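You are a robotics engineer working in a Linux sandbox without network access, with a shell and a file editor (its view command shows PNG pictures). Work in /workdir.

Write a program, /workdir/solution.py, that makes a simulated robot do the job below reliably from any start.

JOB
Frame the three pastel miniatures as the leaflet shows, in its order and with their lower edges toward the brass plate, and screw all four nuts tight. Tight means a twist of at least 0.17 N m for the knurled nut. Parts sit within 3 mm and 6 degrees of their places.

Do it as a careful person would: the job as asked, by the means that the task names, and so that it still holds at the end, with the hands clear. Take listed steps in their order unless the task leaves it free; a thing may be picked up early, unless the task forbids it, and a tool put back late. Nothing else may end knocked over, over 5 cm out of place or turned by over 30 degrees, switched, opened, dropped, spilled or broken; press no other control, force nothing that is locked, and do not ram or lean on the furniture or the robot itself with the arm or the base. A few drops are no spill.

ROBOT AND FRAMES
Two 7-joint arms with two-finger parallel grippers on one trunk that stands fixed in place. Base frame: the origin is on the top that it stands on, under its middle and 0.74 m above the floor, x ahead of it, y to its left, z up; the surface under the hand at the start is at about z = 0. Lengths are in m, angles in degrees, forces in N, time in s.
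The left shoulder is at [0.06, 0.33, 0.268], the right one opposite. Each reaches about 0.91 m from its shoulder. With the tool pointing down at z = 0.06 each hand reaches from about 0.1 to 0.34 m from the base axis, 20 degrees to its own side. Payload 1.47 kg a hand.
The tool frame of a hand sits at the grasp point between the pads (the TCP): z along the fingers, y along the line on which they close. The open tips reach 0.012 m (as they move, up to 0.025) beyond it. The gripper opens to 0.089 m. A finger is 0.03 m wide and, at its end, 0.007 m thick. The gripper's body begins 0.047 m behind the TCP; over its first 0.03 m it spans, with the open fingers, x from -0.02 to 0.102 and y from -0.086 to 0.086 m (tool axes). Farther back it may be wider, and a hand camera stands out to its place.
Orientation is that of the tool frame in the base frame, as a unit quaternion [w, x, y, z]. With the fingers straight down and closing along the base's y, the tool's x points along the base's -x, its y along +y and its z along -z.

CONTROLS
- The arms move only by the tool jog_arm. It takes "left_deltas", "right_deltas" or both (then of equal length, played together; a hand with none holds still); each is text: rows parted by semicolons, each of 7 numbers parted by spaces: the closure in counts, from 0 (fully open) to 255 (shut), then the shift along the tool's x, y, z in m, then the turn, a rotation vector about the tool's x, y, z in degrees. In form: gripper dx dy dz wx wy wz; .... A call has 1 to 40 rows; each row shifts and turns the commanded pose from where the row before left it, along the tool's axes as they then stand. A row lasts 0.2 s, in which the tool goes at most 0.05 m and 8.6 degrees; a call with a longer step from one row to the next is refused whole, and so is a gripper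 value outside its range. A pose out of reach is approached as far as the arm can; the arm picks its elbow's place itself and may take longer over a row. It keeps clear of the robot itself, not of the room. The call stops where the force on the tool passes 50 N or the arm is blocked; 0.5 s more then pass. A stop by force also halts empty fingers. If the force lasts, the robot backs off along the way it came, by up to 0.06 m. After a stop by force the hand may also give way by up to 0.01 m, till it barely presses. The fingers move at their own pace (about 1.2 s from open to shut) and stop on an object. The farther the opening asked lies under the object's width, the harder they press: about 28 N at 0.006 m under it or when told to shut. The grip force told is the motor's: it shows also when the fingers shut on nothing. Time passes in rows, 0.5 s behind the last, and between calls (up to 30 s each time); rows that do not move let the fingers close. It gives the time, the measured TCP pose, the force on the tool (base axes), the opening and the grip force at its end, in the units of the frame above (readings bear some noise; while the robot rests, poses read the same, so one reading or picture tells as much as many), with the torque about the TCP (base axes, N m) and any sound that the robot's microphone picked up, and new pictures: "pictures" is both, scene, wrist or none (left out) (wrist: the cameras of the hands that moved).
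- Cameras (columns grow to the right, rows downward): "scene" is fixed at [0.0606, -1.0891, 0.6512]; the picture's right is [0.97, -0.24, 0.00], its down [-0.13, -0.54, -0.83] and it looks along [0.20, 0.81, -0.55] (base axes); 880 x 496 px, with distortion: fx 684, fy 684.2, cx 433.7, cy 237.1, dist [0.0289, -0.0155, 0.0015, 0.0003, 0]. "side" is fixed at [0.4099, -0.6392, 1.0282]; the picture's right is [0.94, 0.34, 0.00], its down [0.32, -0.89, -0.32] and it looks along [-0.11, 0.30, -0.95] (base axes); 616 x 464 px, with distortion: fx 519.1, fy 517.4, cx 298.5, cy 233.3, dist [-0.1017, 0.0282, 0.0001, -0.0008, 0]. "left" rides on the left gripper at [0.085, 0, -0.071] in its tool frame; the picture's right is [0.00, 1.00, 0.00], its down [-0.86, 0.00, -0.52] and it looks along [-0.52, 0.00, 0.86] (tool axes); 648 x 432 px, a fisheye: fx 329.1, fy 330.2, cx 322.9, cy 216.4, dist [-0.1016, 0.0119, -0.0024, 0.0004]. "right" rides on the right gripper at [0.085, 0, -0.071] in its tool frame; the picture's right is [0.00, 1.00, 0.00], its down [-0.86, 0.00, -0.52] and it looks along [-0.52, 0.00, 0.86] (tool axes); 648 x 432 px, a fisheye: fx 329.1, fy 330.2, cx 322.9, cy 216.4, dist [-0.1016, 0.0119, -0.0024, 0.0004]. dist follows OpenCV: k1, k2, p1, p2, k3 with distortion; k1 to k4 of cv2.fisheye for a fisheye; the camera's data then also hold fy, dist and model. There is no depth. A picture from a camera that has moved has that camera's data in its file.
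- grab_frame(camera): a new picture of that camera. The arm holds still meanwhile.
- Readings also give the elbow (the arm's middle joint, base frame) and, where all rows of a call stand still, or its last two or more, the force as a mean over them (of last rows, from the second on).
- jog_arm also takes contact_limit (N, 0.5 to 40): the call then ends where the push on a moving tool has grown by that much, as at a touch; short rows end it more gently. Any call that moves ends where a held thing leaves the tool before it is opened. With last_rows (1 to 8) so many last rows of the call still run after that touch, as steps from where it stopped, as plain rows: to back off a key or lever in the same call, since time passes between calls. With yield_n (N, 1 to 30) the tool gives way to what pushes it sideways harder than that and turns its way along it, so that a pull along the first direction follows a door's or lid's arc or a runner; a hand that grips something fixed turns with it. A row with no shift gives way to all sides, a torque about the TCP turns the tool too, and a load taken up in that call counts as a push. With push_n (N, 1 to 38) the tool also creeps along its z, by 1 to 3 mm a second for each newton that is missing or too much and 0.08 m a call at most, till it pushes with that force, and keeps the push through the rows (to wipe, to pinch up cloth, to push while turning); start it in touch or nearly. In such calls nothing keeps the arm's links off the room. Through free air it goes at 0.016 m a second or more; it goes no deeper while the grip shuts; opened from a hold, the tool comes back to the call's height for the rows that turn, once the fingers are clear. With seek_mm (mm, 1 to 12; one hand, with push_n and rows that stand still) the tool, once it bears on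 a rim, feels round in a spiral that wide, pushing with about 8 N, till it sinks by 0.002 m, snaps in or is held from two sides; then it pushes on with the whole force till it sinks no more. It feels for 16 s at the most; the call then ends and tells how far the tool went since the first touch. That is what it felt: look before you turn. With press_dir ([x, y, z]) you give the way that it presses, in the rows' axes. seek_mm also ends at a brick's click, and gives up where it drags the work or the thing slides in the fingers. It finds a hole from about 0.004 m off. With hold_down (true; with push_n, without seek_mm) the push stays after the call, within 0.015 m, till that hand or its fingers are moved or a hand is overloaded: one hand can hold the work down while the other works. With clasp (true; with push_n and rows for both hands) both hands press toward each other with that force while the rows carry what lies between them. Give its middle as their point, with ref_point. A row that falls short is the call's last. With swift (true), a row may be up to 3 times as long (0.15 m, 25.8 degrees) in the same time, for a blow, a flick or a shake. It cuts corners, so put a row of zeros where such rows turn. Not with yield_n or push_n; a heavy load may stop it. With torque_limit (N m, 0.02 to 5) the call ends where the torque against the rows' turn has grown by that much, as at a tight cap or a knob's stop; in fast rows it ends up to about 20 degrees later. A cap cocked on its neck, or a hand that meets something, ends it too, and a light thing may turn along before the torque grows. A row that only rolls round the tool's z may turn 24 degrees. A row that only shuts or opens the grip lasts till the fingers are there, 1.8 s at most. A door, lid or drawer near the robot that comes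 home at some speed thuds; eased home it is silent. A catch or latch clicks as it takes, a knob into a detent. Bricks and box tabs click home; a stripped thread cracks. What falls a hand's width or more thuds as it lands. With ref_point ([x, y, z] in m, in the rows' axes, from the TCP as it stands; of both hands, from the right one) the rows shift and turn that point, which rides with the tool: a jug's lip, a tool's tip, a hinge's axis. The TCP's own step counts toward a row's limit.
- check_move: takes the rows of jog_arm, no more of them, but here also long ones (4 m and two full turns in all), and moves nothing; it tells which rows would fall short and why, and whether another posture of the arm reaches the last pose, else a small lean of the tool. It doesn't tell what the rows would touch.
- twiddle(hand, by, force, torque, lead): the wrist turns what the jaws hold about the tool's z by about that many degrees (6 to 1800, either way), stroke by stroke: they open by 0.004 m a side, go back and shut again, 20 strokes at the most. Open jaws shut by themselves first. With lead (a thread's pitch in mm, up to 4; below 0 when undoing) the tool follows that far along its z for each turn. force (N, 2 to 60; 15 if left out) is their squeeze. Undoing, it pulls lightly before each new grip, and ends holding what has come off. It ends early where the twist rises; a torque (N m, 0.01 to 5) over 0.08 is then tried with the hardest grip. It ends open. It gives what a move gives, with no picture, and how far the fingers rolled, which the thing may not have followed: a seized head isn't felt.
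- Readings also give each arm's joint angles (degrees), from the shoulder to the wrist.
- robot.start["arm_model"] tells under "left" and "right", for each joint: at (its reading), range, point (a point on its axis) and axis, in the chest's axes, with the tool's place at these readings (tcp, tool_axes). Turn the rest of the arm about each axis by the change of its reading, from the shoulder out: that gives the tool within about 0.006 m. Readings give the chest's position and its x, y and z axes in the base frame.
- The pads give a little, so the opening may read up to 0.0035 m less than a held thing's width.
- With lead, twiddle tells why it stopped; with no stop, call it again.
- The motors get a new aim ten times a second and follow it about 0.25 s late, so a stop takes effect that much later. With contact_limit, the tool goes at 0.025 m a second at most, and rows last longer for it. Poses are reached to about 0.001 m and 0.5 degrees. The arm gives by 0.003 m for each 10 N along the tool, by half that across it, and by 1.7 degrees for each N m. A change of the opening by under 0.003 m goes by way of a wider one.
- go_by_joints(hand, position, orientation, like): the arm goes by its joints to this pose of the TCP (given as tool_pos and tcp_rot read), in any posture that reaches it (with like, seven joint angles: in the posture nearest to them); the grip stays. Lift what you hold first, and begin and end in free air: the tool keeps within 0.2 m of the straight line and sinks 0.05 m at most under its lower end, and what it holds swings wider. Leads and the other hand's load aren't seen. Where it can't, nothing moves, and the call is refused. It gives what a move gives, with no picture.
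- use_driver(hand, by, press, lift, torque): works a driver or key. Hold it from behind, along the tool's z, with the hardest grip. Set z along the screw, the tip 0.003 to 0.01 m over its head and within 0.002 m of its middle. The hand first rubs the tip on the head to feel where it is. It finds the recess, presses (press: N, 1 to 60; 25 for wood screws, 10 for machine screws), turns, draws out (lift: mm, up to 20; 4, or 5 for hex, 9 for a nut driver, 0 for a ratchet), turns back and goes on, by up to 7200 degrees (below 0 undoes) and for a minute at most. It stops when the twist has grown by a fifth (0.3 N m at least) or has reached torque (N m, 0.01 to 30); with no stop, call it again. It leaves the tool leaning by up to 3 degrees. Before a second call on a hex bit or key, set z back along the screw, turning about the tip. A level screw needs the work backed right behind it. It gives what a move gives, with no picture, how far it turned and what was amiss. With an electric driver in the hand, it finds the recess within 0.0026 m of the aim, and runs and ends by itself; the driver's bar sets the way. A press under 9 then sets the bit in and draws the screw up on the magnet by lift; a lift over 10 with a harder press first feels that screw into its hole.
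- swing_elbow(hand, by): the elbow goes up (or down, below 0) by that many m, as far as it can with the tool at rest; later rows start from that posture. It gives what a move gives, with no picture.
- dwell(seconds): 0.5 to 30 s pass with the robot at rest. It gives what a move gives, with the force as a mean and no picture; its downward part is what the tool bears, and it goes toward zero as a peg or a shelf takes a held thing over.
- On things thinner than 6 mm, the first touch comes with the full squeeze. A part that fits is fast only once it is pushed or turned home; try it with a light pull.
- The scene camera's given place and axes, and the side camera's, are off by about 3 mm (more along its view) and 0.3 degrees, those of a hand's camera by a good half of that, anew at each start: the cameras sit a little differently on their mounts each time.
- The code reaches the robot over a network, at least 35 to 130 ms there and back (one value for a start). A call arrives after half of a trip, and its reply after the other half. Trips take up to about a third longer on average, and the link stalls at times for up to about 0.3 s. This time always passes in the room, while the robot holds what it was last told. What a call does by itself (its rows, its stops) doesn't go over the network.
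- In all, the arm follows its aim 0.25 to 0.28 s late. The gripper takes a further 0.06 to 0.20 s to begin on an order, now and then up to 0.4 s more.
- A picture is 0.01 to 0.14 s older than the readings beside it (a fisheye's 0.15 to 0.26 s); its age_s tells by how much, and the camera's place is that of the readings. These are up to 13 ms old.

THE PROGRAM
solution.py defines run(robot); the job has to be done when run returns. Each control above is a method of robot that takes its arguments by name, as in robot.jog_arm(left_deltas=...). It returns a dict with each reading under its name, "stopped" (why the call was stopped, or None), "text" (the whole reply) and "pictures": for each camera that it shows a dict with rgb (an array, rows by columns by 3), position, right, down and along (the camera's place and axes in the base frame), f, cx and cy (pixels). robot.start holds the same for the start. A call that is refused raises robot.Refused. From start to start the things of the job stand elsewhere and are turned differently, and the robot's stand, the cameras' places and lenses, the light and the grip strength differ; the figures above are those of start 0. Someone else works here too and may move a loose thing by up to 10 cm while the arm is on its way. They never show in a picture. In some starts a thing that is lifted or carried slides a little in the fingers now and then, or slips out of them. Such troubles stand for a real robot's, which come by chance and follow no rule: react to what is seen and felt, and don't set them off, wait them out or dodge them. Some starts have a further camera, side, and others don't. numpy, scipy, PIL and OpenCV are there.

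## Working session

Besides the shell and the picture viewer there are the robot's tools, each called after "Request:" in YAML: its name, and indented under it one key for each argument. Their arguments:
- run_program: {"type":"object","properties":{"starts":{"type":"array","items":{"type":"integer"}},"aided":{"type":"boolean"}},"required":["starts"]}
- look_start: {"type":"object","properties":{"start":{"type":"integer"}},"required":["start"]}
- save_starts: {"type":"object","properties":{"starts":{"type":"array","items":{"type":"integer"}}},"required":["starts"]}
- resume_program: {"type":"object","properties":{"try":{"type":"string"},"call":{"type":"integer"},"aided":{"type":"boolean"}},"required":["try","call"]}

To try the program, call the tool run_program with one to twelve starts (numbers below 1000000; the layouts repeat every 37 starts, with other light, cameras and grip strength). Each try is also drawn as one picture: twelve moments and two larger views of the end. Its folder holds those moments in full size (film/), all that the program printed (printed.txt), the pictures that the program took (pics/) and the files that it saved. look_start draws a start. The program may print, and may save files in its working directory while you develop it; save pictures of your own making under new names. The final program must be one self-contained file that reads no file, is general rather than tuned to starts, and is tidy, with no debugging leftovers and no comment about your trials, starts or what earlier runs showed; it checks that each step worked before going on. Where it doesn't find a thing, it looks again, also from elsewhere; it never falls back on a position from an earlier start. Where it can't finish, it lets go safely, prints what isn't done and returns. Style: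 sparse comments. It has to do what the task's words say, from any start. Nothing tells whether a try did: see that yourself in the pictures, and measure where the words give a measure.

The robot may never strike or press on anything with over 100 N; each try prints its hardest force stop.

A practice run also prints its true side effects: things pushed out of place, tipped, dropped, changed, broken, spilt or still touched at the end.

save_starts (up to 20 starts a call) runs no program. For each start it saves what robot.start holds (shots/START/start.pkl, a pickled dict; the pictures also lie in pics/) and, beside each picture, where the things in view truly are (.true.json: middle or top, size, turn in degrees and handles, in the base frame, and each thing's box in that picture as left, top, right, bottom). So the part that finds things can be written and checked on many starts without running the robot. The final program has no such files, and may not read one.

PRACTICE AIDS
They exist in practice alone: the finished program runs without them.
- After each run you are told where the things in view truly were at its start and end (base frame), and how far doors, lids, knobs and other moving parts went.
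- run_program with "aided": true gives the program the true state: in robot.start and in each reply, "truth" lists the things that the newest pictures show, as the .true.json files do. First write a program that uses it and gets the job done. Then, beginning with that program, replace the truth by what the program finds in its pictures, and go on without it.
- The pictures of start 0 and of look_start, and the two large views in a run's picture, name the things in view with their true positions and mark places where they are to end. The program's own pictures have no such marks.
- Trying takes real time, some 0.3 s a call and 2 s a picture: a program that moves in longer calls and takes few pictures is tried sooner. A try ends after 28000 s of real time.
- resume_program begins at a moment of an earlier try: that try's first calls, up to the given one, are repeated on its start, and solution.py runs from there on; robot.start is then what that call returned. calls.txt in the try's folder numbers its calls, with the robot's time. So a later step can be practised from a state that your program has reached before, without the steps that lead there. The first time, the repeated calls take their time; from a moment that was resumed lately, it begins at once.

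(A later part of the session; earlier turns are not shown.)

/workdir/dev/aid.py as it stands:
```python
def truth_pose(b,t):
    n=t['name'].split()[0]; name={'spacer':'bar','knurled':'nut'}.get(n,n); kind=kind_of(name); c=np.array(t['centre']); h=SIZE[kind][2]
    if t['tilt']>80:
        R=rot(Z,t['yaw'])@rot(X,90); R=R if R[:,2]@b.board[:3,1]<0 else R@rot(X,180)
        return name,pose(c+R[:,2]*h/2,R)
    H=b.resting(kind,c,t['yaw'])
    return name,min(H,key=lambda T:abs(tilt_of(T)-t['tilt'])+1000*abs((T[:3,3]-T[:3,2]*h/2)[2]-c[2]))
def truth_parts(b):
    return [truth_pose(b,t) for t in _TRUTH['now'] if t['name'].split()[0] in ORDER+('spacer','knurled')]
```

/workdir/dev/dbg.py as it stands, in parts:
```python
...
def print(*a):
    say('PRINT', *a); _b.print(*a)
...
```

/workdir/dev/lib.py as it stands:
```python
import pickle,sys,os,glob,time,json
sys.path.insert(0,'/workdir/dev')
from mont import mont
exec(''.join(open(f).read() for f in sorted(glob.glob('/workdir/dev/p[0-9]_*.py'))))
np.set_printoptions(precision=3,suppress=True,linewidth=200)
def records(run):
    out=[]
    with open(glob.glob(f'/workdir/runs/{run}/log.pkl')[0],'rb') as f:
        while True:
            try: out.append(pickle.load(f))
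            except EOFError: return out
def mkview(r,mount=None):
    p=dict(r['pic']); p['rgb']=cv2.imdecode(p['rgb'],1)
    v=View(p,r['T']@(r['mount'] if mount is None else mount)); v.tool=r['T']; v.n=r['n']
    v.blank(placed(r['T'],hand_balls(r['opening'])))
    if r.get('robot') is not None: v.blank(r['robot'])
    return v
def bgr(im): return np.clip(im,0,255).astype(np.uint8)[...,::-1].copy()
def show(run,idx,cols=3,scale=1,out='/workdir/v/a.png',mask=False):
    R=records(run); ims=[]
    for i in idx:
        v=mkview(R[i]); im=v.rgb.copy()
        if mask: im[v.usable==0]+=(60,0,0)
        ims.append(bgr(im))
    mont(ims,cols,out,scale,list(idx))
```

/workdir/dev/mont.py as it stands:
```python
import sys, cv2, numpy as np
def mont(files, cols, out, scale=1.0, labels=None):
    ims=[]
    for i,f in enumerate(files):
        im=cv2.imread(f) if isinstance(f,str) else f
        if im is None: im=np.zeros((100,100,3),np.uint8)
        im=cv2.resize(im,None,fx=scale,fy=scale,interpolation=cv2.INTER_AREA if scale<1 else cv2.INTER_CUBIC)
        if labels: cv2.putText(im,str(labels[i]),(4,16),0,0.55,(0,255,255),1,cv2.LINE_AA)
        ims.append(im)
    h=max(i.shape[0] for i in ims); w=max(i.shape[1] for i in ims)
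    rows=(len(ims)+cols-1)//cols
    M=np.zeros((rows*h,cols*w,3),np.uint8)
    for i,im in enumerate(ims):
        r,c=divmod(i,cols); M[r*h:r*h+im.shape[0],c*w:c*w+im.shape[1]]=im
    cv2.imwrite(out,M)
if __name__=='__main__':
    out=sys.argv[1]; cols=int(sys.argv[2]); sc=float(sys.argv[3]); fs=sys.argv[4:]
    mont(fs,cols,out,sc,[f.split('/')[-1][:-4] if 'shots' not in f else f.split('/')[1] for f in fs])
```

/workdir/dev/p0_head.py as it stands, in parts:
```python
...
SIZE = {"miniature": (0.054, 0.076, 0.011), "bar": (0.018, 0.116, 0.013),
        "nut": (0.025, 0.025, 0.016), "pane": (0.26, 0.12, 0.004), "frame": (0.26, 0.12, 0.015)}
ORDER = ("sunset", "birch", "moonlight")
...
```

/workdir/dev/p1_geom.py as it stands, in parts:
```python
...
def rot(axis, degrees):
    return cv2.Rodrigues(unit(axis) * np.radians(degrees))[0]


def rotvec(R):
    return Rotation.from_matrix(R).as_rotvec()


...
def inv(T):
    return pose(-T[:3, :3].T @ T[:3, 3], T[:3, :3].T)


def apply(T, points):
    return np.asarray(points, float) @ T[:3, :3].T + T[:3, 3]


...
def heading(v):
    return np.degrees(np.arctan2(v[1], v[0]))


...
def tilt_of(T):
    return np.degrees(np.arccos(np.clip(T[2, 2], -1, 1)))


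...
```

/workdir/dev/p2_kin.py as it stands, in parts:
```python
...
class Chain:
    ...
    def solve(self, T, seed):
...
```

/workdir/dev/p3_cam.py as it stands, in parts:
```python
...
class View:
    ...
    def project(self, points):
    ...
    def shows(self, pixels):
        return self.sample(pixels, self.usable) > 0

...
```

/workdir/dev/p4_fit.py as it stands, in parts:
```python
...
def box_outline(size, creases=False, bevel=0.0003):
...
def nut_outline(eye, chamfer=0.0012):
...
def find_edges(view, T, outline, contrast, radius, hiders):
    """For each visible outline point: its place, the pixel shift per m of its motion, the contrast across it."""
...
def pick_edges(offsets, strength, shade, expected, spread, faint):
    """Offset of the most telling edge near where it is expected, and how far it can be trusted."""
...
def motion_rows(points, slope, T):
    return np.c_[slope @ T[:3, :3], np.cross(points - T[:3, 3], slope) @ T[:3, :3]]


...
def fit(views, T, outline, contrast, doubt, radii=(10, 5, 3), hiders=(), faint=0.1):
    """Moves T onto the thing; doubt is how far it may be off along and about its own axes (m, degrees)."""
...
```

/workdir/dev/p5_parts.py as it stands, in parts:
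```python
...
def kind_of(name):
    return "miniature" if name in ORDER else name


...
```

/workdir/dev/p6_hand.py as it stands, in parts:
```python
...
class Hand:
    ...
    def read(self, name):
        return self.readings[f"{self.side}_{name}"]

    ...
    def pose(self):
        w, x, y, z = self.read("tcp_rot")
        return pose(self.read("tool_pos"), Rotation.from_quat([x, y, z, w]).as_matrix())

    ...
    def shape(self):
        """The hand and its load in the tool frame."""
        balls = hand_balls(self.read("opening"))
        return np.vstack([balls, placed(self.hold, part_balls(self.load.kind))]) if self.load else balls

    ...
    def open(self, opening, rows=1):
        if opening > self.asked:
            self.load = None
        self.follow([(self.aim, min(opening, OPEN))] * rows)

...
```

View /workdir/v/a.png

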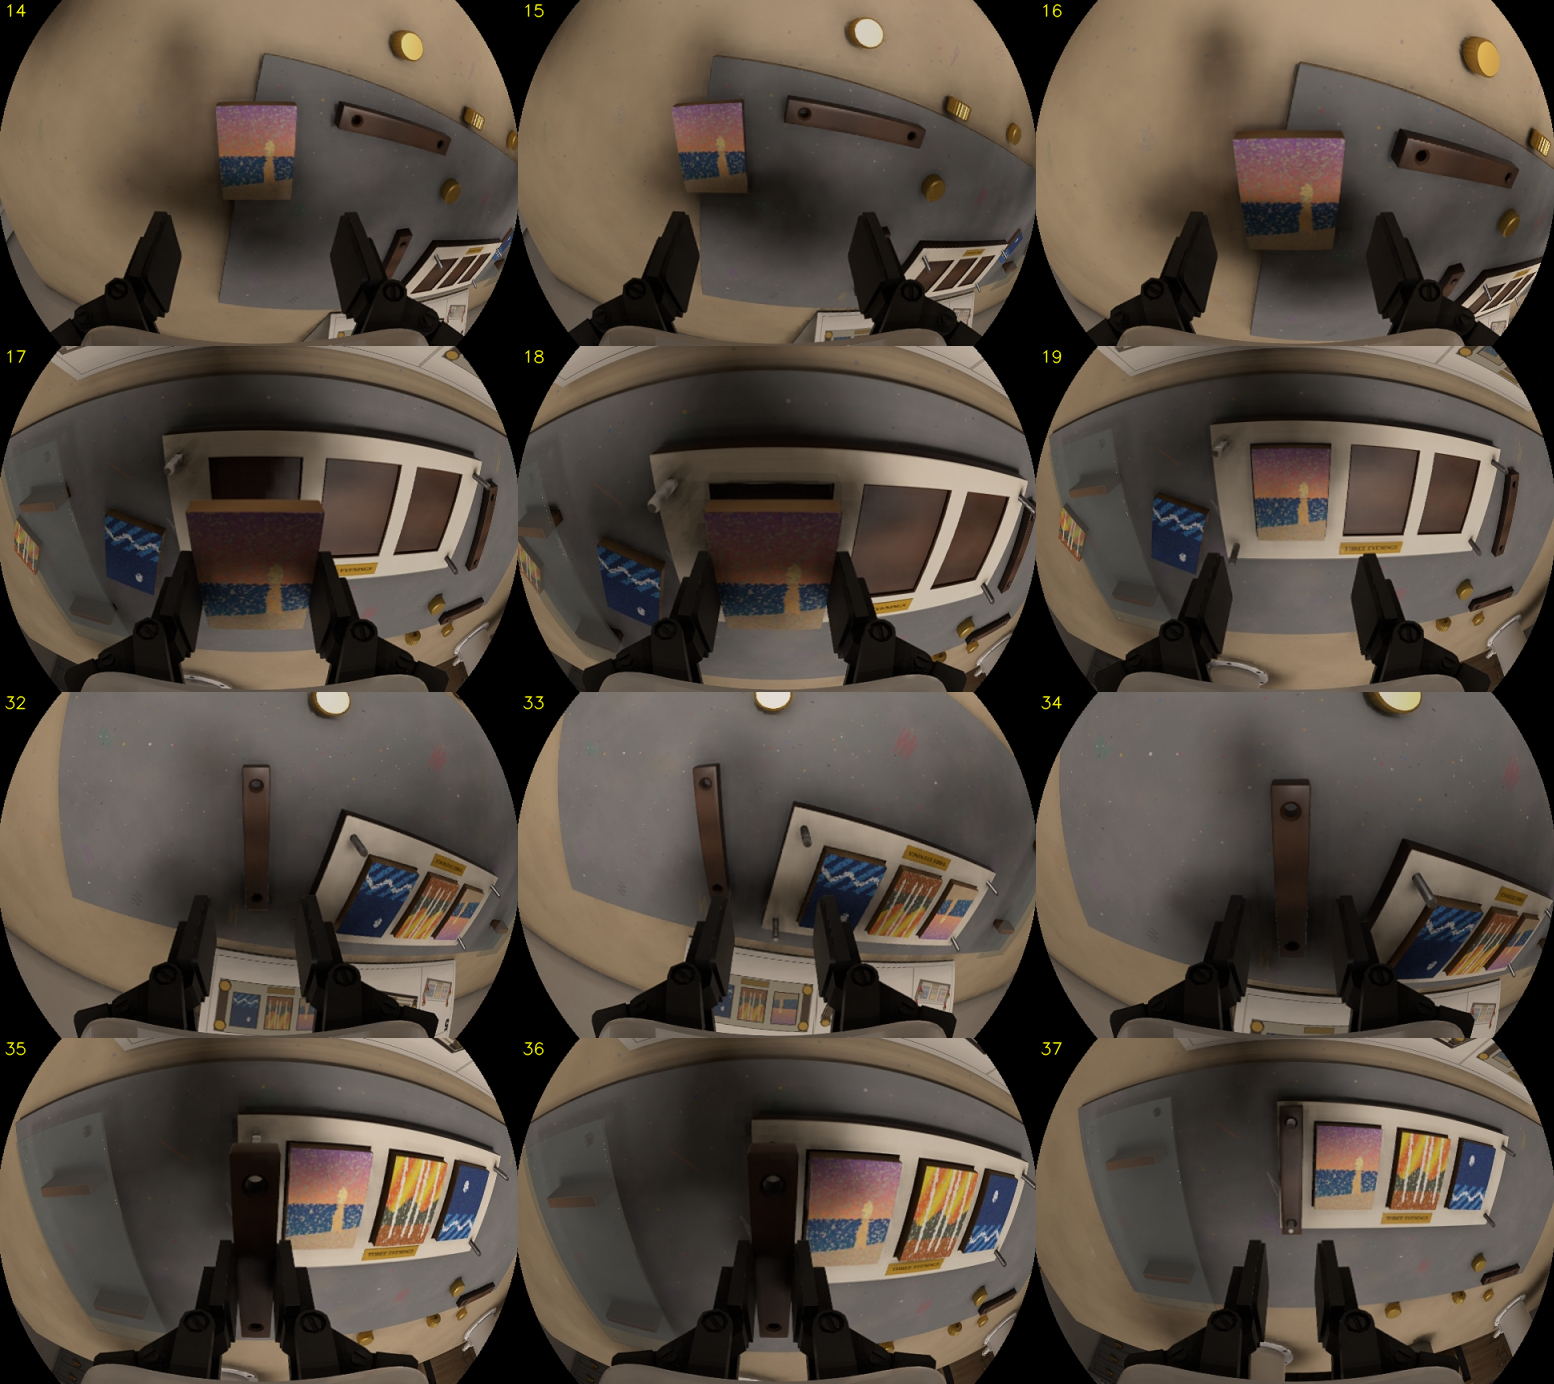

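```bash
cd /workdir && cat >> dev/lib.py <<'E'
def overlay(v,items,centre,size=0.09,px=420,gamma=0.6):
    """crop of a view round a 3D point, with outlines drawn"""
    c=v.project(centre); d=np.linalg.norm(centre-v.eye); half=min(size/d*v.focal[0]*0.6,260); k=px/2/half
    M=np.array([[k,0,px/2-k*c[0]],[0,k,px/2-k*c[1]]])
    im=cv2.warpAffine(bgr(255*(v.rgb/255)**gamma),M,(px,px),flags=cv2.INTER_CUBIC)
    for T,outline,col in items:
        e=outline(apply(inv(T),v.eye)); p=v.project(apply(T,e[:,0])); ok=v.shows(p)
        for q in (p[ok]@M[:,:2].T+M[:,2]): cv2.circle(im,(int(q[0]*8),int(q[1]*8)),8,col,-1,cv2.LINE_AA,3)
    return im
def err(A,B):
    D=inv(B)@A; return np.r_[D[:3,3]*1000,np.degrees(rotvec(D[:3,:3]))]
E
cat > /tmp/t1.py <<'E'
exec(open('/workdir/dev/lib.py').read())
np.set_printoptions(precision=2)
OUT={"miniature": box_outline(SIZE["miniature"], True), "bar": box_outline(SIZE["bar"],True), "nut": nut_outline}
ims=[];lab=[]
for run in ('009_start11','009_start27','009_start4'):
    R=records(run)
    for r in R:
        if not r['load']: continue
        v=mkview(r); kind=kind_of(r['load'])
        H=r['T']@r['hold']
        # tool-aligned axes at the part
        A=pose(H[:3,3],r['T'][:3,:3]); off=inv(A)@H
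        outline=lambda eye:(lambda e:np.stack([apply(off,e[:,0]),e[:,1]@off[:3,:3].T,e[:,2]@off[:3,:3].T],1))(OUT[kind](apply(inv(off),eye)))
        T,su=fit([v],A,outline,other_colour,[0.003,0.0005,0.003,0.5,3,0.5],(10,5,3),faint=0.1)
        print(run,r['n'],r['load'],err(T,A),'%.2f'%su)
        if r['n'] in (17,23,29,35,36,41,47,48,49,50,56,62): ims.append(overlay(v,[(T@off,OUT[kind],(0,255,0))],H[:3,3],0.13 if kind!='nut' else 0.05,380)); lab.append(run[9:]+' %d'%r['n'])
mont(ims[:20],5,'/workdir/v/a.png',1,lab)
E
python3 /tmp/t1.py
```

```text
009_start11 17 sunset [ 0.92  0.02 -1.25 -0.05 -0.2   0.02] 0.94
009_start11 18 sunset [ 0.96  0.06 -1.23 -0.04 -0.21 -0.02] 0.84
009_start11 23 birch [-0.18  0.07 -1.35  0.02 -0.01 -0.04] 0.95
009_start11 24 birch [-0.13  0.03 -1.4  -0.02 -0.    0.01] 0.93
009_start11 29 moonlight [ 0.58  0.02 -1.14  0.02  0.09 -0.04] 0.99
009_start11 30 moonlight [ 0.66  0.08 -1.27 -0.   -0.04 -0.05] 0.97
009_start11 35 bar [ 0.75 -0.01 -1.43  0.02 -0.1   0.01] 0.97
009_start11 36 bar [ 0.78 -0.01 -1.43  0.03 -0.13  0.  ] 0.93
009_start11 41 bar [ 1.39 -0.01 -1.84  0.   -0.13  0.01] 0.86
009_start11 42 bar [ 1.45  0.03 -1.82 -0.03 -0.19  0.08] 0.94
009_start11 47 nut [-0.82 -0.03  0.9   0.01  0.42  0.  ] 1.00
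009_start11 48 nut [-0.67 -0.    0.81  0.    0.29 -0.  ] 0.96
009_start11 49 nut [-0.83 -0.02  0.9   0.01  0.5   0.  ] 0.95
009_start11 54 nut [-1.39 -0.05  0.95  0.    0.29 -0.  ] 1.00
009_start11 55 nut [-1.28 -0.    0.9  -0.    0.18  0.  ] 1.00
009_start11 56 nut [-1.64  0.    1.17 -0.    0.53 -0.  ] 1.00
009_start11 66 nut [-2.17  0.03  0.71 -0.    0.32 -0.  ] 1.00
009_start11 67 nut [-2.07  0.04  0.61 -0.    0.3   0.  ] 1.00
009_start11 68 nut [-2.31  0.02  0.83 -0.    0.4  -0.  ] 0.96
009_start27 17 sunset [ 1.54 -0.08 -2.09 -0.14 -0.29  0.08] 0.95
009_start27 18 sunset [ 1.63 -0.02 -2.19 -0.11 -0.37  0.  ] 0.87
009_start27 23 birch [ 1.32 -0.04 -0.84 -0.   -0.2  -0.08] 0.92
009_start27 24 birch [ 1.37 -0.05 -0.9  -0.01 -0.1  -0.07] 0.92
009_start27 29 moonlight [ 1.31 -0.02 -0.63 -0.14 -0.18  0.16] 1.00
009_start27 30 moonlight [ 1.39  0.02 -0.74 -0.11 -0.15  0.15] 0.99
009_start27 35 bar [ 0.36 -0.02 -1.07  0.03  0.16 -0.08] 0.96
009_start27 36 bar [ 0.09 -0.07 -0.61 -0.   -0.16 -0.05] 0.93
009_start27 41 bar [ 0.63 -0.01 -1.07  0.    0.11 -0.  ] 0.91
009_start27 42 bar [ 0.65  0.02 -1.21 -0.01  0.26  0.02] 0.78
009_start27 50 nut [-1.45 -0.05  1.81  0.01  0.56 -0.  ] 1.00
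009_start27 51 nut [-1.27 -0.03  1.69  0.01  0.47 -0.  ] 1.00
009_start27 52 nut [-1.63 -0.01  1.96  0.    0.71  0.  ] 1.00
009_start27 57 nut [-0.63  0.    1.33 -0.    0.27  0.  ] 1.00
009_start27 62 nut [-0.55  0.01  0.89  0.02 -1.05 -0.03] 0.97
009_start27 67 nut [-0.82 -0.05  1.94  0.    0.67  0.  ] 1.00
009_start27 68 nut [-0.62 -0.04  1.8   0.01  0.5  -0.  ] 0.96
009_start27 69 nut [-0.95 -0.02  2.04  0.    0.78  0.  ] 1.00
009_start4 49 nut [-2.33  0.12  1.88 -0.02  0.55  0.  ] 1.00
009_start4 50 nut [-2.27  0.1   1.83 -0.02  0.53  0.  ] 1.00
009_start4 51 nut [-2.4   0.11  1.99 -0.02  0.58  0.  ] 1.00
009_start4 56 nut [-2.06  0.12  1.79 -0.02  0.6   0.  ] 1.00
009_start4 57 nut [-2.    0.12  1.78 -0.02  0.5  -0.  ] 1.00
009_start4 58 nut [-2.1   0.11  1.89 -0.02  0.61 -0.  ] 1.00
009_start4 63 nut [-2.34  0.11  1.52 -0.02  0.53 -0.  ] 1.00
009_start4 64 nut [-2.35  0.12  1.54 -0.02  0.54 -0.  ] 1.00
009_start4 65 nut [-2.1   0.12  1.25 -0.02  0.42 -0.  ] 1.00
009_start4 70 nut [-2.31  0.13  1.71 -0.02  0.54 -0.  ] 1.00
009_start4 71 nut [-2.27  0.13  1.69 -0.02  0.49  0.  ] 1.00
009_start4 72 nut [-1.77  0.09  0.99 -0.01  0.32 -0.  ] 0.95
```

View /workdir/v/a.png

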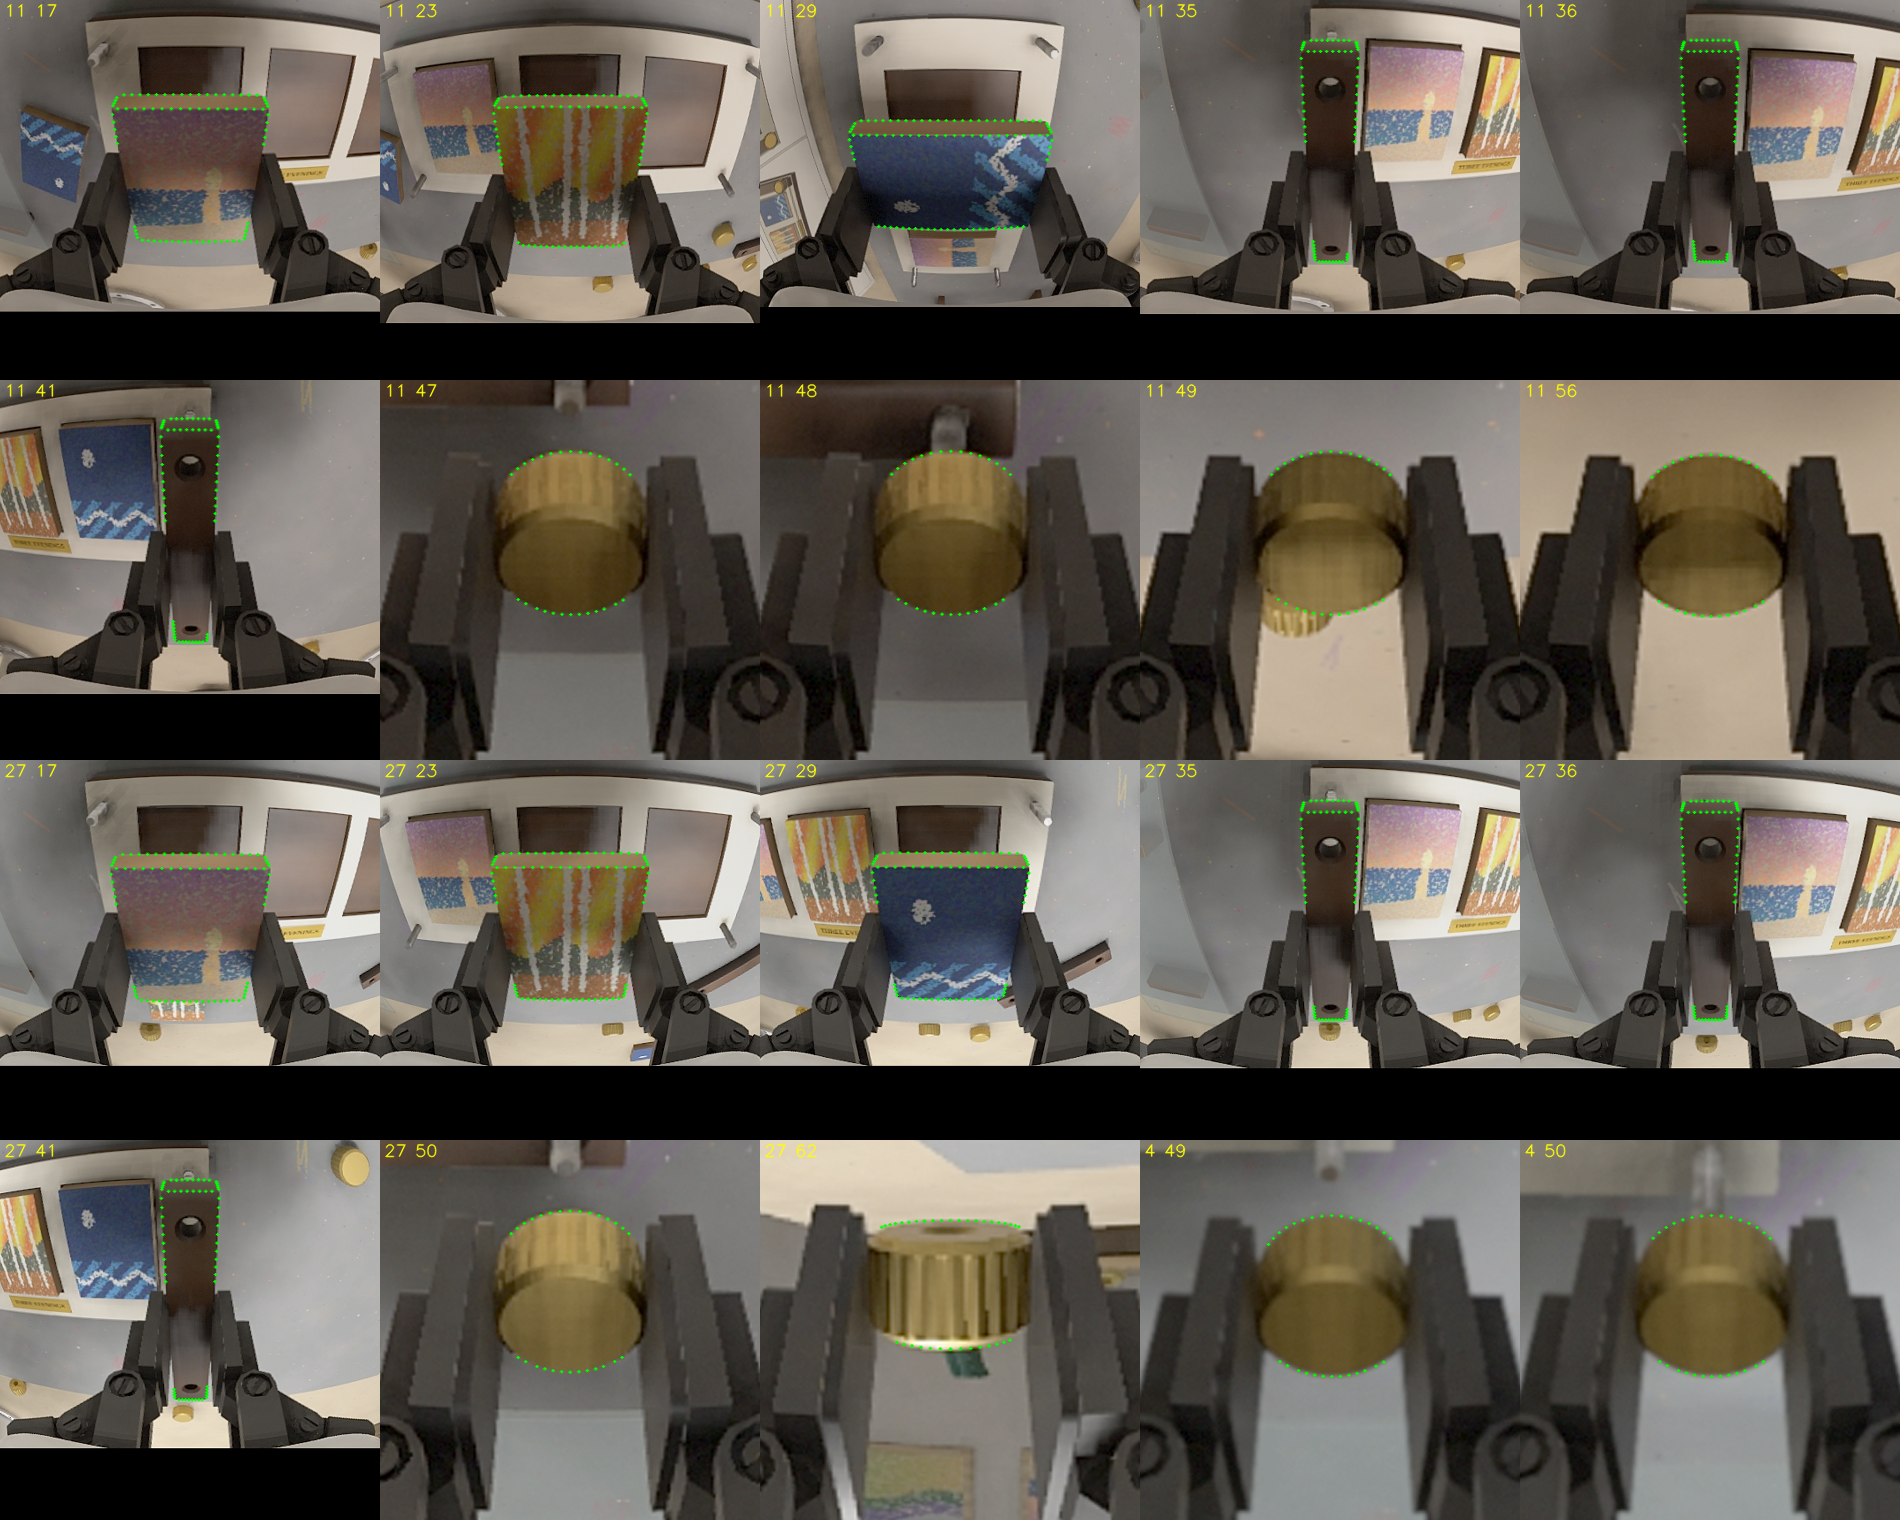

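```bash
cd /workdir && cat >> dev/lib.py <<'E'
class _B(Bench):
    def __init__(s,r): s.board=r['board']; s.frame=r['frame']
exec(open('/workdir/dev/aid.py').read().split('def truth_parts')[0])
def rec_truth(r):
    b=_B(r); return [truth_pose(b,t) for t in r['truth'] if t['name'].split()[0] in ORDER+('spacer','knurled')]
def shape_fit(sets,make,p0,doubt,contrast=other_colour,free=(0,1,5),faint=0.1,rounds=4):
    """sets: [(views,T)]; make(p)->outline with fixed point count; returns p"""
    p=np.array(p0,float); sets=[list(s) for s in sets]
    for it in range(rounds):
        A=np.zeros((len(p),len(p))); g=np.zeros(len(p)); rs=[]
        for s in sets:
            views,T=s; T,su=fit(views,T,make(p),contrast,doubt,(4,3),faint=faint); s[1]=T
            if su<0.6: continue
            Js=[];ys=[];ws=[]
            for v in views:
                eye=apply(inv(T),v.eye); e0=make(p)(eye); f=find_edges(v,T,make(p),contrast,3,())
                if f is None: continue
                P0=apply(T,e0[:,0]); idx=np.array([np.argmin(np.abs(P0-q).sum(1)) for q in f[0]])
                D=[]
                for k in range(len(p)):
                    e1=make(p+np.eye(len(p))[k]*1e-7)(eye)
                    D.append((((apply(T,e1[:,0])-P0)/1e-7)[idx]*f[1]).sum(1) if len(e1)==len(e0) else np.zeros(len(idx)))
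                off,tr=pick_edges(f[2],f[3],f[4],np.zeros(len(idx)),0.8,faint)
                Js.append(np.c_[motion_rows(f[0],f[1],T)[:,list(free)],np.array(D).T]); ys.append(off); ws.append(tr/(1+(off/0.7)**2)**2)
            J=np.vstack(Js); y=np.concatenate(ys); w=np.concatenate(ws); H=J.T@(w[:,None]*J)+np.eye(J.shape[1])*1e-3; b=J.T@(w*y); n=len(free)
            K=H[n:,:n]@np.linalg.inv(H[:n,:n]); A+=H[n:,n:]-K@H[:n,n:]; g+=b[n:]-K@b[:n]; rs.append(np.sqrt((w*y*y).sum()/w.sum()))
        p=p+np.linalg.solve(A+np.eye(len(p))*1e5,g); print(len(rs),'rms %.3f'%np.mean(rs),p*1000)
    return p,sets
def take_sets(runs):
    out=[]
    for run in runs:
        R=records(run)
        for i,r in enumerate(R[:-3]):
            if R[i+3]['load'] and all('take' in x['tag'] and not x['load'] for x in R[i:i+3]):
                name=R[i+3]['load']; T=min((T for n,T in rec_truth(R[i+2]) if n==name),key=lambda T:np.linalg.norm(T[:3,3]-R[i+2]['T'][:3,3]))
                out.append((run,i,name,[mkview(x) for x in R[i:i+3]],T))
    return out
E
cat > /tmp/t1.py <<'E'
exec(open('/workdir/dev/lib.py').read())
np.set_printoptions(precision=2)
S=take_sets(('009_start11','009_start27','009_start4'))
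def boxm(kind):
    base=box_outline(SIZE[kind],True,0.0); h=np.array(SIZE[kind])/2
    def make(p):
        def o(eye):
            e=base(eye).copy(); out=e[:,2]
            top=out[:,2]>0; bot=out[:,2]<0
            e[:,0,0]+=out[:,0]*np.where(top,p[0],p[2]); e[:,0,1]+=out[:,1]*np.where(top,p[1],p[3]); e[:,0,2]+=top*p[4]
            return e
        return o
    return make
for kind in ('miniature','bar'):
    sets=[(s[3],s[4]) for s in S if kind_of(s[2])==kind and tilt_of(s[4])<1]
    print(kind); p,s2=shape_fit(sets,boxm(kind),[0,0,0,0,0],[0.003,0.003,0,0,0,3])
    for a,b in zip(sets,s2): print('   ',err(b[1],a[1]))
def nutm(p):
    def o(eye):
        e=nut_outline(eye,0.0012).copy(); rad=e[:,0]*[1,1,0]; r=np.linalg.norm(rad,axis=1); u=rad/r[:,None]
        cap=r<0.012; top=e[:,0,2]>-0.002; bot=e[:,0,2]<-0.014
        e[:,0]+=u*np.where(cap,p[0],p[1])[:,None]; e[:,0,2]+=cap*top*p[2]+(~cap)*top*p[3]+(~cap)*bot*p[4]
        return e
    return o
sets=[(s[3],s[4]) for s in S if s[2]=='nut' and tilt_of(s[4])<1]
p,s2=shape_fit(sets,nutm,[0]*5,[0.003,0.003,0,0,0,0],free=(0,1))
for a,b in zip(sets,s2): print('   ',err(b[1],a[1]))
E
python3 /tmp/t1.py
```

```text
miniature
5 rms 0.276 [-0.05  0.   -0.07 -0.16  0.09]
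5 rms 0.260 [-0.07 -0.   -0.09 -0.22  0.14]
5 rms 0.259 [-0.08 -0.01 -0.1  -0.24  0.16]
5 rms 0.259 [-0.08 -0.01 -0.1  -0.25  0.17]
    [ 0.05 -0.03 -0.   -0.   -0.    0.24]
    [ 0.18 -0.26  0.    0.   -0.    0.26]
    [-0.02  0.4   0.   -0.    0.    0.18]
    [-0.21  0.28 -0.    0.   -0.    0.08]
    [ 0.3   0.36  0.   -0.   -0.    0.12]
bar
4 rms 0.336 [-0.07 -0.23 -0.15 -0.23  0.37]
4 rms 0.315 [-0.11 -0.35 -0.22 -0.37  0.6 ]
4 rms 0.307 [-0.14 -0.43 -0.26 -0.46  0.74]
4 rms 0.303 [-0.17 -0.46 -0.28 -0.51  0.82]
    [ 0.11  0.17  0.    0.   -0.    0.44]
    [ 0.08  0.33  0.   -0.   -0.    0.46]
    [ 0.04 -0.07 -0.    0.   -0.    0.32]
    [ 0.02  0.72  0.    0.    0.   -0.36]
9 rms 0.418 [ 0.   -0.01  0.   -0.07  0.76]
9 rms 0.347 [ 0.   -0.02  0.   -0.07  1.17]
9 rms 0.332 [ 0.   -0.02  0.   -0.08  1.35]
9 rms 0.331 [ 0.   -0.02  0.   -0.11  1.42]
    [ 0.28 -0.1  -0.   -0.    0.    0.  ]
    [ 0.21  0.   -0.    0.    0.   -0.  ]
    [ 0.29  0.06  0.   -0.    0.    0.  ]
    [ 1.02 -0.03 -0.    0.    0.    0.  ]
    [ 0.95 -0.04  0.   -0.    0.    0.  ]
    [-0.3  -0.45  0.    0.    0.   -0.  ]
    [ 0.55 -0.12 -0.    0.    0.    0.  ]
    [ 0.79 -0.03 -0.    0.    0.   -0.  ]
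    [ 0.6  -0.04 -0.   -0.    0.    0.  ]
```

```bash
cd /workdir && cat > /tmp/t1.py <<'E'
exec(open('/workdir/dev/lib.py').read())
np.set_printoptions(precision=2)
ims=[];lab=[]
for run,idx in (('009_start27',(59,60,61,62,56,57,52,66)),('009_start11',(58,59,60,46))):
    R=records(run)
    for i in idx:
        r=R[i]; v=mkview(r)
        if r['load']: T=r['T']@r['hold']
        else: T=min((T for n,T in rec_truth(r) if n=='nut'),key=lambda T:np.linalg.norm(T[:3,3]-apply(r['T'],[0,0,0.06])))
        ims.append(overlay(v,[],T[:3,3]-T[:3,2]*0.008,0.033,440)); lab.append(run[9:]+' %d'%i)
mont(ims,4,'/workdir/v/a.png',1,lab)
print([ (t['name'],t.get('size')) for t in R[14]['truth']])
E
python3 /tmp/t1.py
```

```text
[('sunset miniature', [0.054, 0.076, 0.011]), ('birch miniature', [0.054, 0.076, 0.011]), ('moonlight miniature', [0.054, 0.076, 0.011]), ('spacer bar', [0.018, 0.116, 0.013]), ('spacer bar', [0.018, 0.116, 0.013]), ('acrylic pane', [0.26, 0.12, 0.004]), ('knurled nut', [0.025, 0.025, 0.016]), ('knurled nut', [0.025, 0.025, 0.016]), ('knurled nut', [0.025, 0.025, 0.016]), ('knurled nut', [0.025, 0.025, 0.016]), ('framing work board', [0.76, 0.3, 0.038]), ('frame back', [0.26, 0.12, 0.04])]
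```

View /workdir/v/a.png

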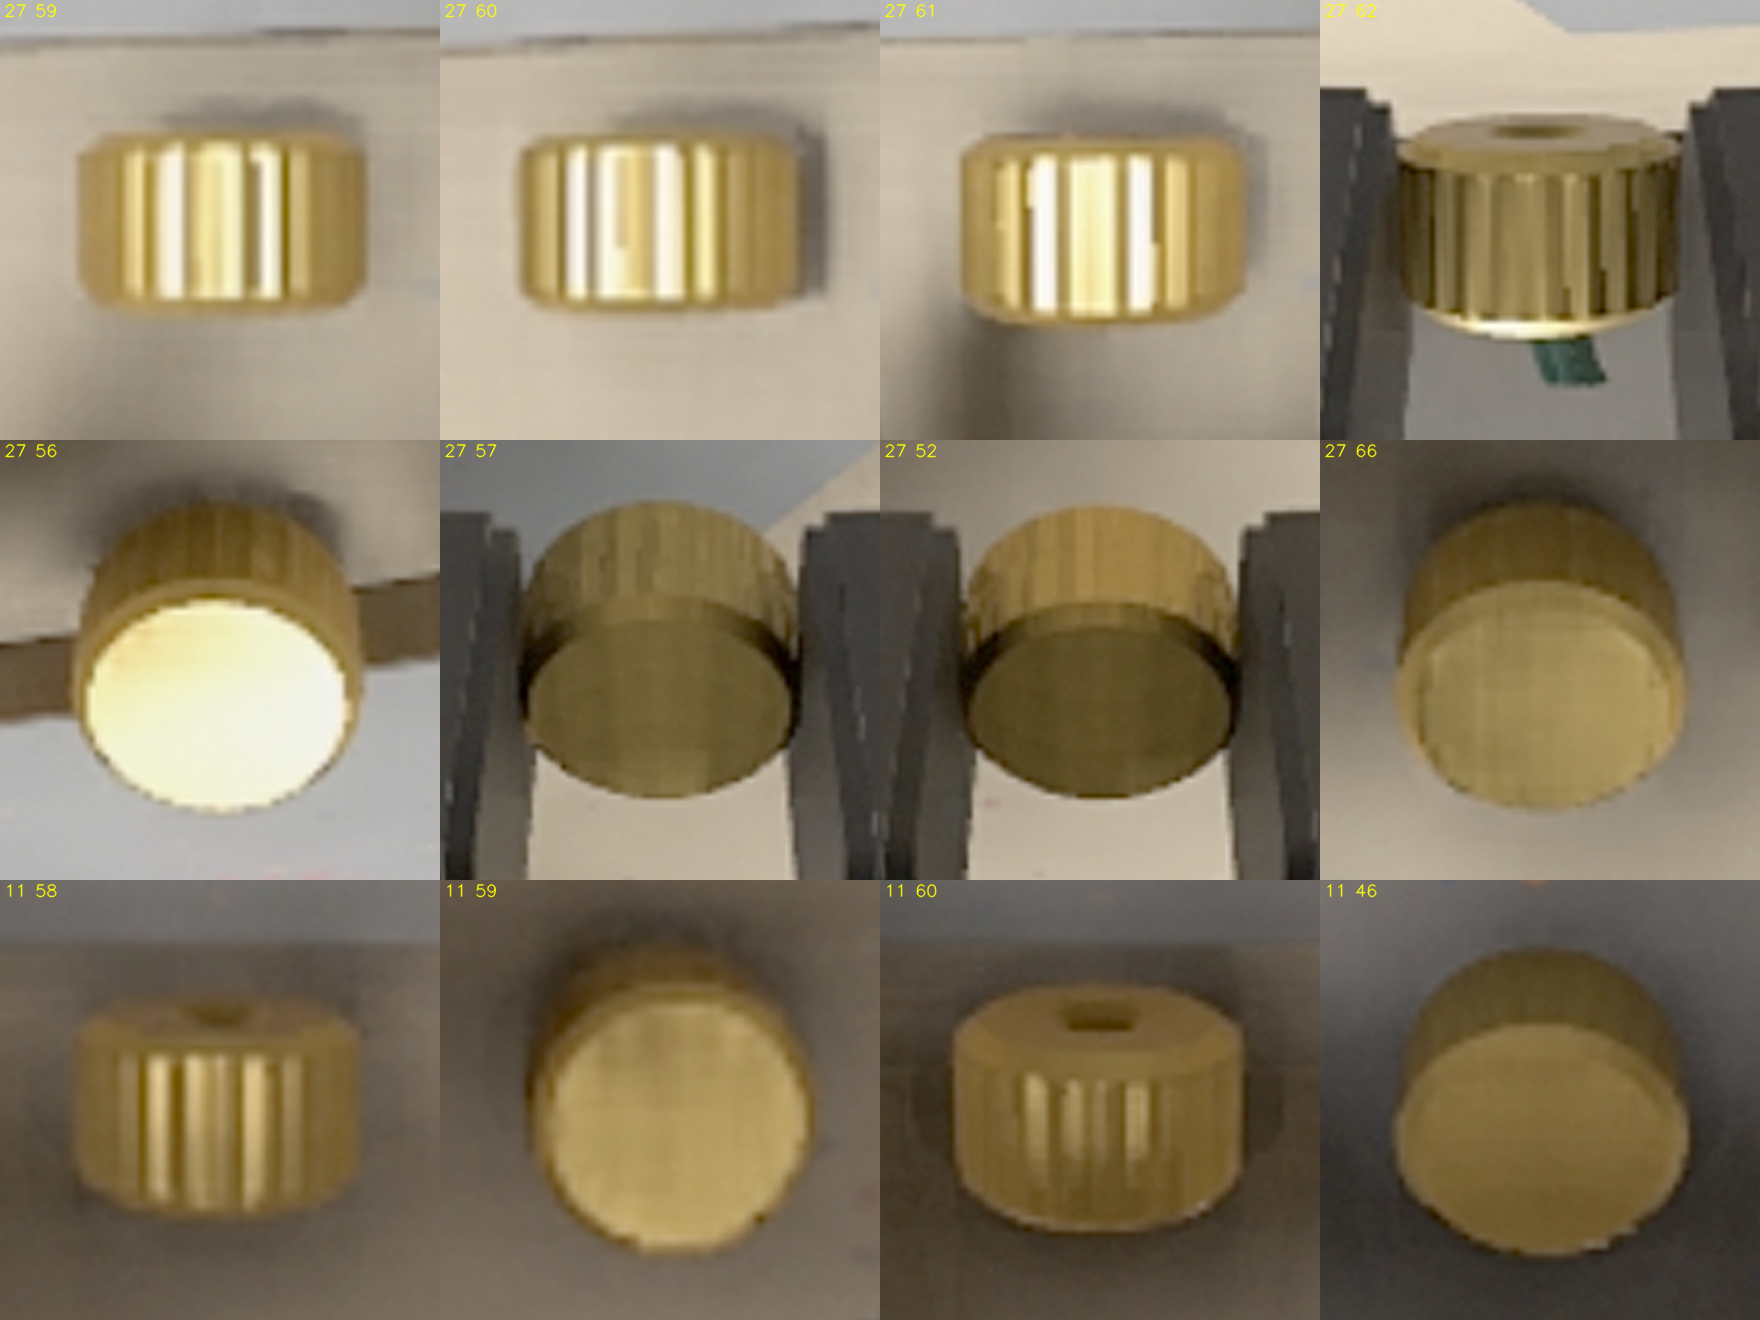

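```bash
cd /workdir && cat > /tmp/t1.py <<'E'
exec(open('/workdir/dev/lib.py').read())
np.set_printoptions(precision=2)
S=take_sets(('009_start11','009_start27','009_start4'))
def nutm(p):
    prof=np.array([[p[0],0],[p[1],p[2]],[p[1],p[3]],[p[4],-0.016]])
    def o(eye):
        turn = np.linspace(0, 2 * np.pi, 48, endpoint=False)
        out, along = np.c_[np.cos(turn), np.sin(turn), 0 * turn], np.c_[-np.sin(turn), np.cos(turn), 0 * turn]
        faces, rows = [Z, out + Z, out, out - 1.5*Z, -Z], []
        for i, (radius, z) in enumerate(prof):
            points = radius * out + z * Z
            before, after = (((eye - points) * face).sum(1) > 0 for face in faces[i:i + 2])
            keep=(before!=after)|((before&after)&(i==0))
            rows.append(np.stack([points, along, faces[i] + faces[i + 1] + 0 * out], 1)[keep])
        r=p[1]
        if np.hypot(*eye[:2]) > 3 * r:
            for side in (1, -1):
                n = rot(Z, heading(eye) + side * np.degrees(np.arccos(r / np.hypot(*eye[:2])))) @ X
                rows.append([[r * n + z * Z, Z, n] for z in np.linspace(-0.003, -0.013, 6)])
        return np.vstack(rows)
    return o
p0=[0.011,0.0125,-0.0015,-0.0138,0.010]
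sets=[(s[3],s[4]) for s in S if s[2]=='nut' and tilt_of(s[4])<1]
p,s2=shape_fit(sets,nutm,p0,[0.003,0.003,0,0,0,0],free=(0,1),rounds=5)
for a,b in zip(sets,s2): print('   ',err(b[1],a[1]))
sets=[(s[3],s[4]) for s in S if s[2]=='nut' and tilt_of(s[4])>1]
R=records('009_start11'); T=[T for n,T in rec_truth(R[60]) if n=='nut' and tilt_of(T)>80][0]; sets.append(([mkview(R[58]),mkview(R[60])],T))
p2,s2=shape_fit(sets,nutm,p,[0.003,0.003,0.003,4,4,0],free=(0,1,2,3,4),rounds=5)
for a,b in zip(sets,s2): print('   ',err(b[1],a[1]),tilt_of(b[1]),b[1][2,3]*1000)
ims=[overlay(v,[(T,nutm(p2),(0,255,0))],T[:3,3]-T[:3,2]*0.008,0.036,380) for V,T in s2 for v in V]
for run in ('009_start11','009_start27','009_start4'):
    for r in records(run):
        if r['load']!='nut': continue
        v=mkview(r); H=r['T']@r['hold']; A=pose(H[:3,3],r['T'][:3,:3]); off=inv(A)@H
        outline=lambda eye:(lambda e:np.stack([apply(off,e[:,0]),e[:,1]@off[:3,:3].T,e[:,2]@off[:3,:3].T],1))(nutm(p)(apply(inv(off),eye)))
        T,su=fit([v],A,outline,other_colour,[0.003,0.0005,0.003,0.5,3,0.5],(10,5,3),faint=0.1)
        print(run,r['n'],r['load'],err(T,A),'%.2f'%su)
        if r['n'] in (47,52,57,62,70): ims.append(overlay(v,[(T@off,nutm(p),(0,255,0))],H[:3,3]-H[:3,2]*0.008,0.036,380))
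mont(ims[:15],5,'/workdir/v/a.png')
E
python3 /tmp/t1.py
```

```text
9 rms 0.312 [ 11.05  12.52  -1.74 -13.95  10.  ]
9 rms 0.302 [ 11.07  12.53  -1.88 -14.02  10.  ]
9 rms 0.299 [ 11.08  12.54  -1.97 -14.05  10.  ]
9 rms 0.300 [ 11.08  12.54  -2.03 -14.06  10.  ]
9 rms 0.299 [ 11.08  12.54  -2.07 -14.06  10.  ]
    [-0.13 -0.1   0.   -0.   -0.    0.  ]
    [-0.23  0.03  0.   -0.   -0.    0.  ]
    [-0.01 -0.09  0.    0.    0.    0.  ]
    [ 0.59  0.04 -0.   -0.   -0.    0.  ]
    [ 0.47  0.05  0.   -0.   -0.    0.  ]
    [-0.67 -0.6   0.    0.   -0.    0.  ]
    [ 0.09 -0.04  0.    0.    0.    0.  ]
    [ 0.27 -0.    0.    0.   -0.    0.  ]
    [ 0.09 -0.02  0.    0.   -0.   -0.  ]
3 rms 0.337 [ 11.04  12.58  -2.23 -13.87   9.74]
3 rms 0.338 [ 11.03  12.6   -2.35 -13.76   9.58]
3 rms 0.336 [ 11.03  12.62  -2.43 -13.65   9.4 ]
3 rms 0.336 [ 11.04  12.63  -2.51 -13.58   9.2 ]
3 rms 0.338 [ 11.04  12.64  -2.59 -13.53   9.02]
    [ 0.78  0.3   0.18 -0.8   1.24 -0.  ] 29.868243551545252 19.238034282671514
    [ 0.2   1.1   0.37 -4.23  0.54 -0.  ] 85.77398990410343 13.096547309076938
    [ 0.29 -2.18 -0.82  1.93  0.45  0.01] 88.06700954762002 14.178006276321266
009_start11 47 nut [ 0.71 -0.02 -0.57  0.    0.23  0.  ] 0.93
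009_start11 48 nut [ 0.83  0.01 -0.68  0.    0.29 -0.  ] 0.96
009_start11 49 nut [ 0.71  0.01 -0.46  0.01 -0.35  0.  ] 0.92
009_start11 54 nut [ 0.18 -0.02 -0.53 -0.01  0.08 -0.  ] 0.97
009_start11 55 nut [ 0.26  0.   -0.6  -0.01  0.18 -0.  ] 0.94
009_start11 56 nut [-0.11  0.03 -0.19  0.   -0.05  0.  ] 0.87
009_start11 66 nut [-0.55  0.05 -0.79  0.    0.1  -0.  ] 0.96
009_start11 67 nut [-0.5   0.06 -0.84  0.01  0.13  0.  ] 0.93
009_start11 68 nut [-0.71  0.04 -0.62 -0.    0.03 -0.  ] 0.93
009_start27 50 nut [ 0.01 -0.04  0.54 -0.01  0.05 -0.  ] 0.92
009_start27 51 nut [ 0.14 -0.04  0.41 -0.    0.22  0.  ] 0.91
009_start27 52 nut [-0.14 -0.    0.71 -0.   -0.05 -0.  ] 0.95
009_start27 57 nut [ 0.89 -0.04  0.08 -0.04 -0.92 -0.  ] 0.90
009_start27 62 nut [ 0.09  0.04  0.38  0.02 -0.65 -0.04] 1.00
009_start27 67 nut [ 0.68 -0.04  0.6  -0.02  0.05 -0.  ] 0.93
009_start27 68 nut [ 0.86 -0.03  0.43 -0.02  0.14 -0.  ] 0.91
009_start27 69 nut [ 0.56 -0.03  0.73 -0.02 -0.06 -0.  ] 0.94
009_start4 49 nut [-0.81  0.14  0.44 -0.    0.24  0.  ] 0.95
009_start4 50 nut [-0.81  0.16  0.44  0.01  0.27  0.  ] 0.98
009_start4 51 nut [-0.89  0.15  0.59 -0.01  0.11  0.  ] 0.95
009_start4 56 nut [-0.57  0.14  0.38 -0.01  0.36  0.  ] 0.93
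009_start4 57 nut [-0.53  0.13  0.36 -0.01  0.37  0.  ] 0.94
009_start4 58 nut [-0.61  0.13  0.49 -0.01  0.27  0.  ] 0.96
009_start4 63 nut [-0.8   0.12  0.07 -0.01  0.27  0.  ] 0.96
009_start4 64 nut [-0.81  0.14  0.11 -0.01  0.2   0.  ] 0.96
009_start4 65 nut [-0.59  0.12 -0.14 -0.02  0.03 -0.  ] 0.94
009_start4 70 nut [-0.75  0.16  0.2  -0.    0.42  0.  ] 0.96
009_start4 71 nut [-0.75  0.16  0.21 -0.01  0.46  0.  ] 0.97
009_start4 72 nut [-0.57  0.16 -0.02 -0.02  0.32 -0.  ] 0.86
```

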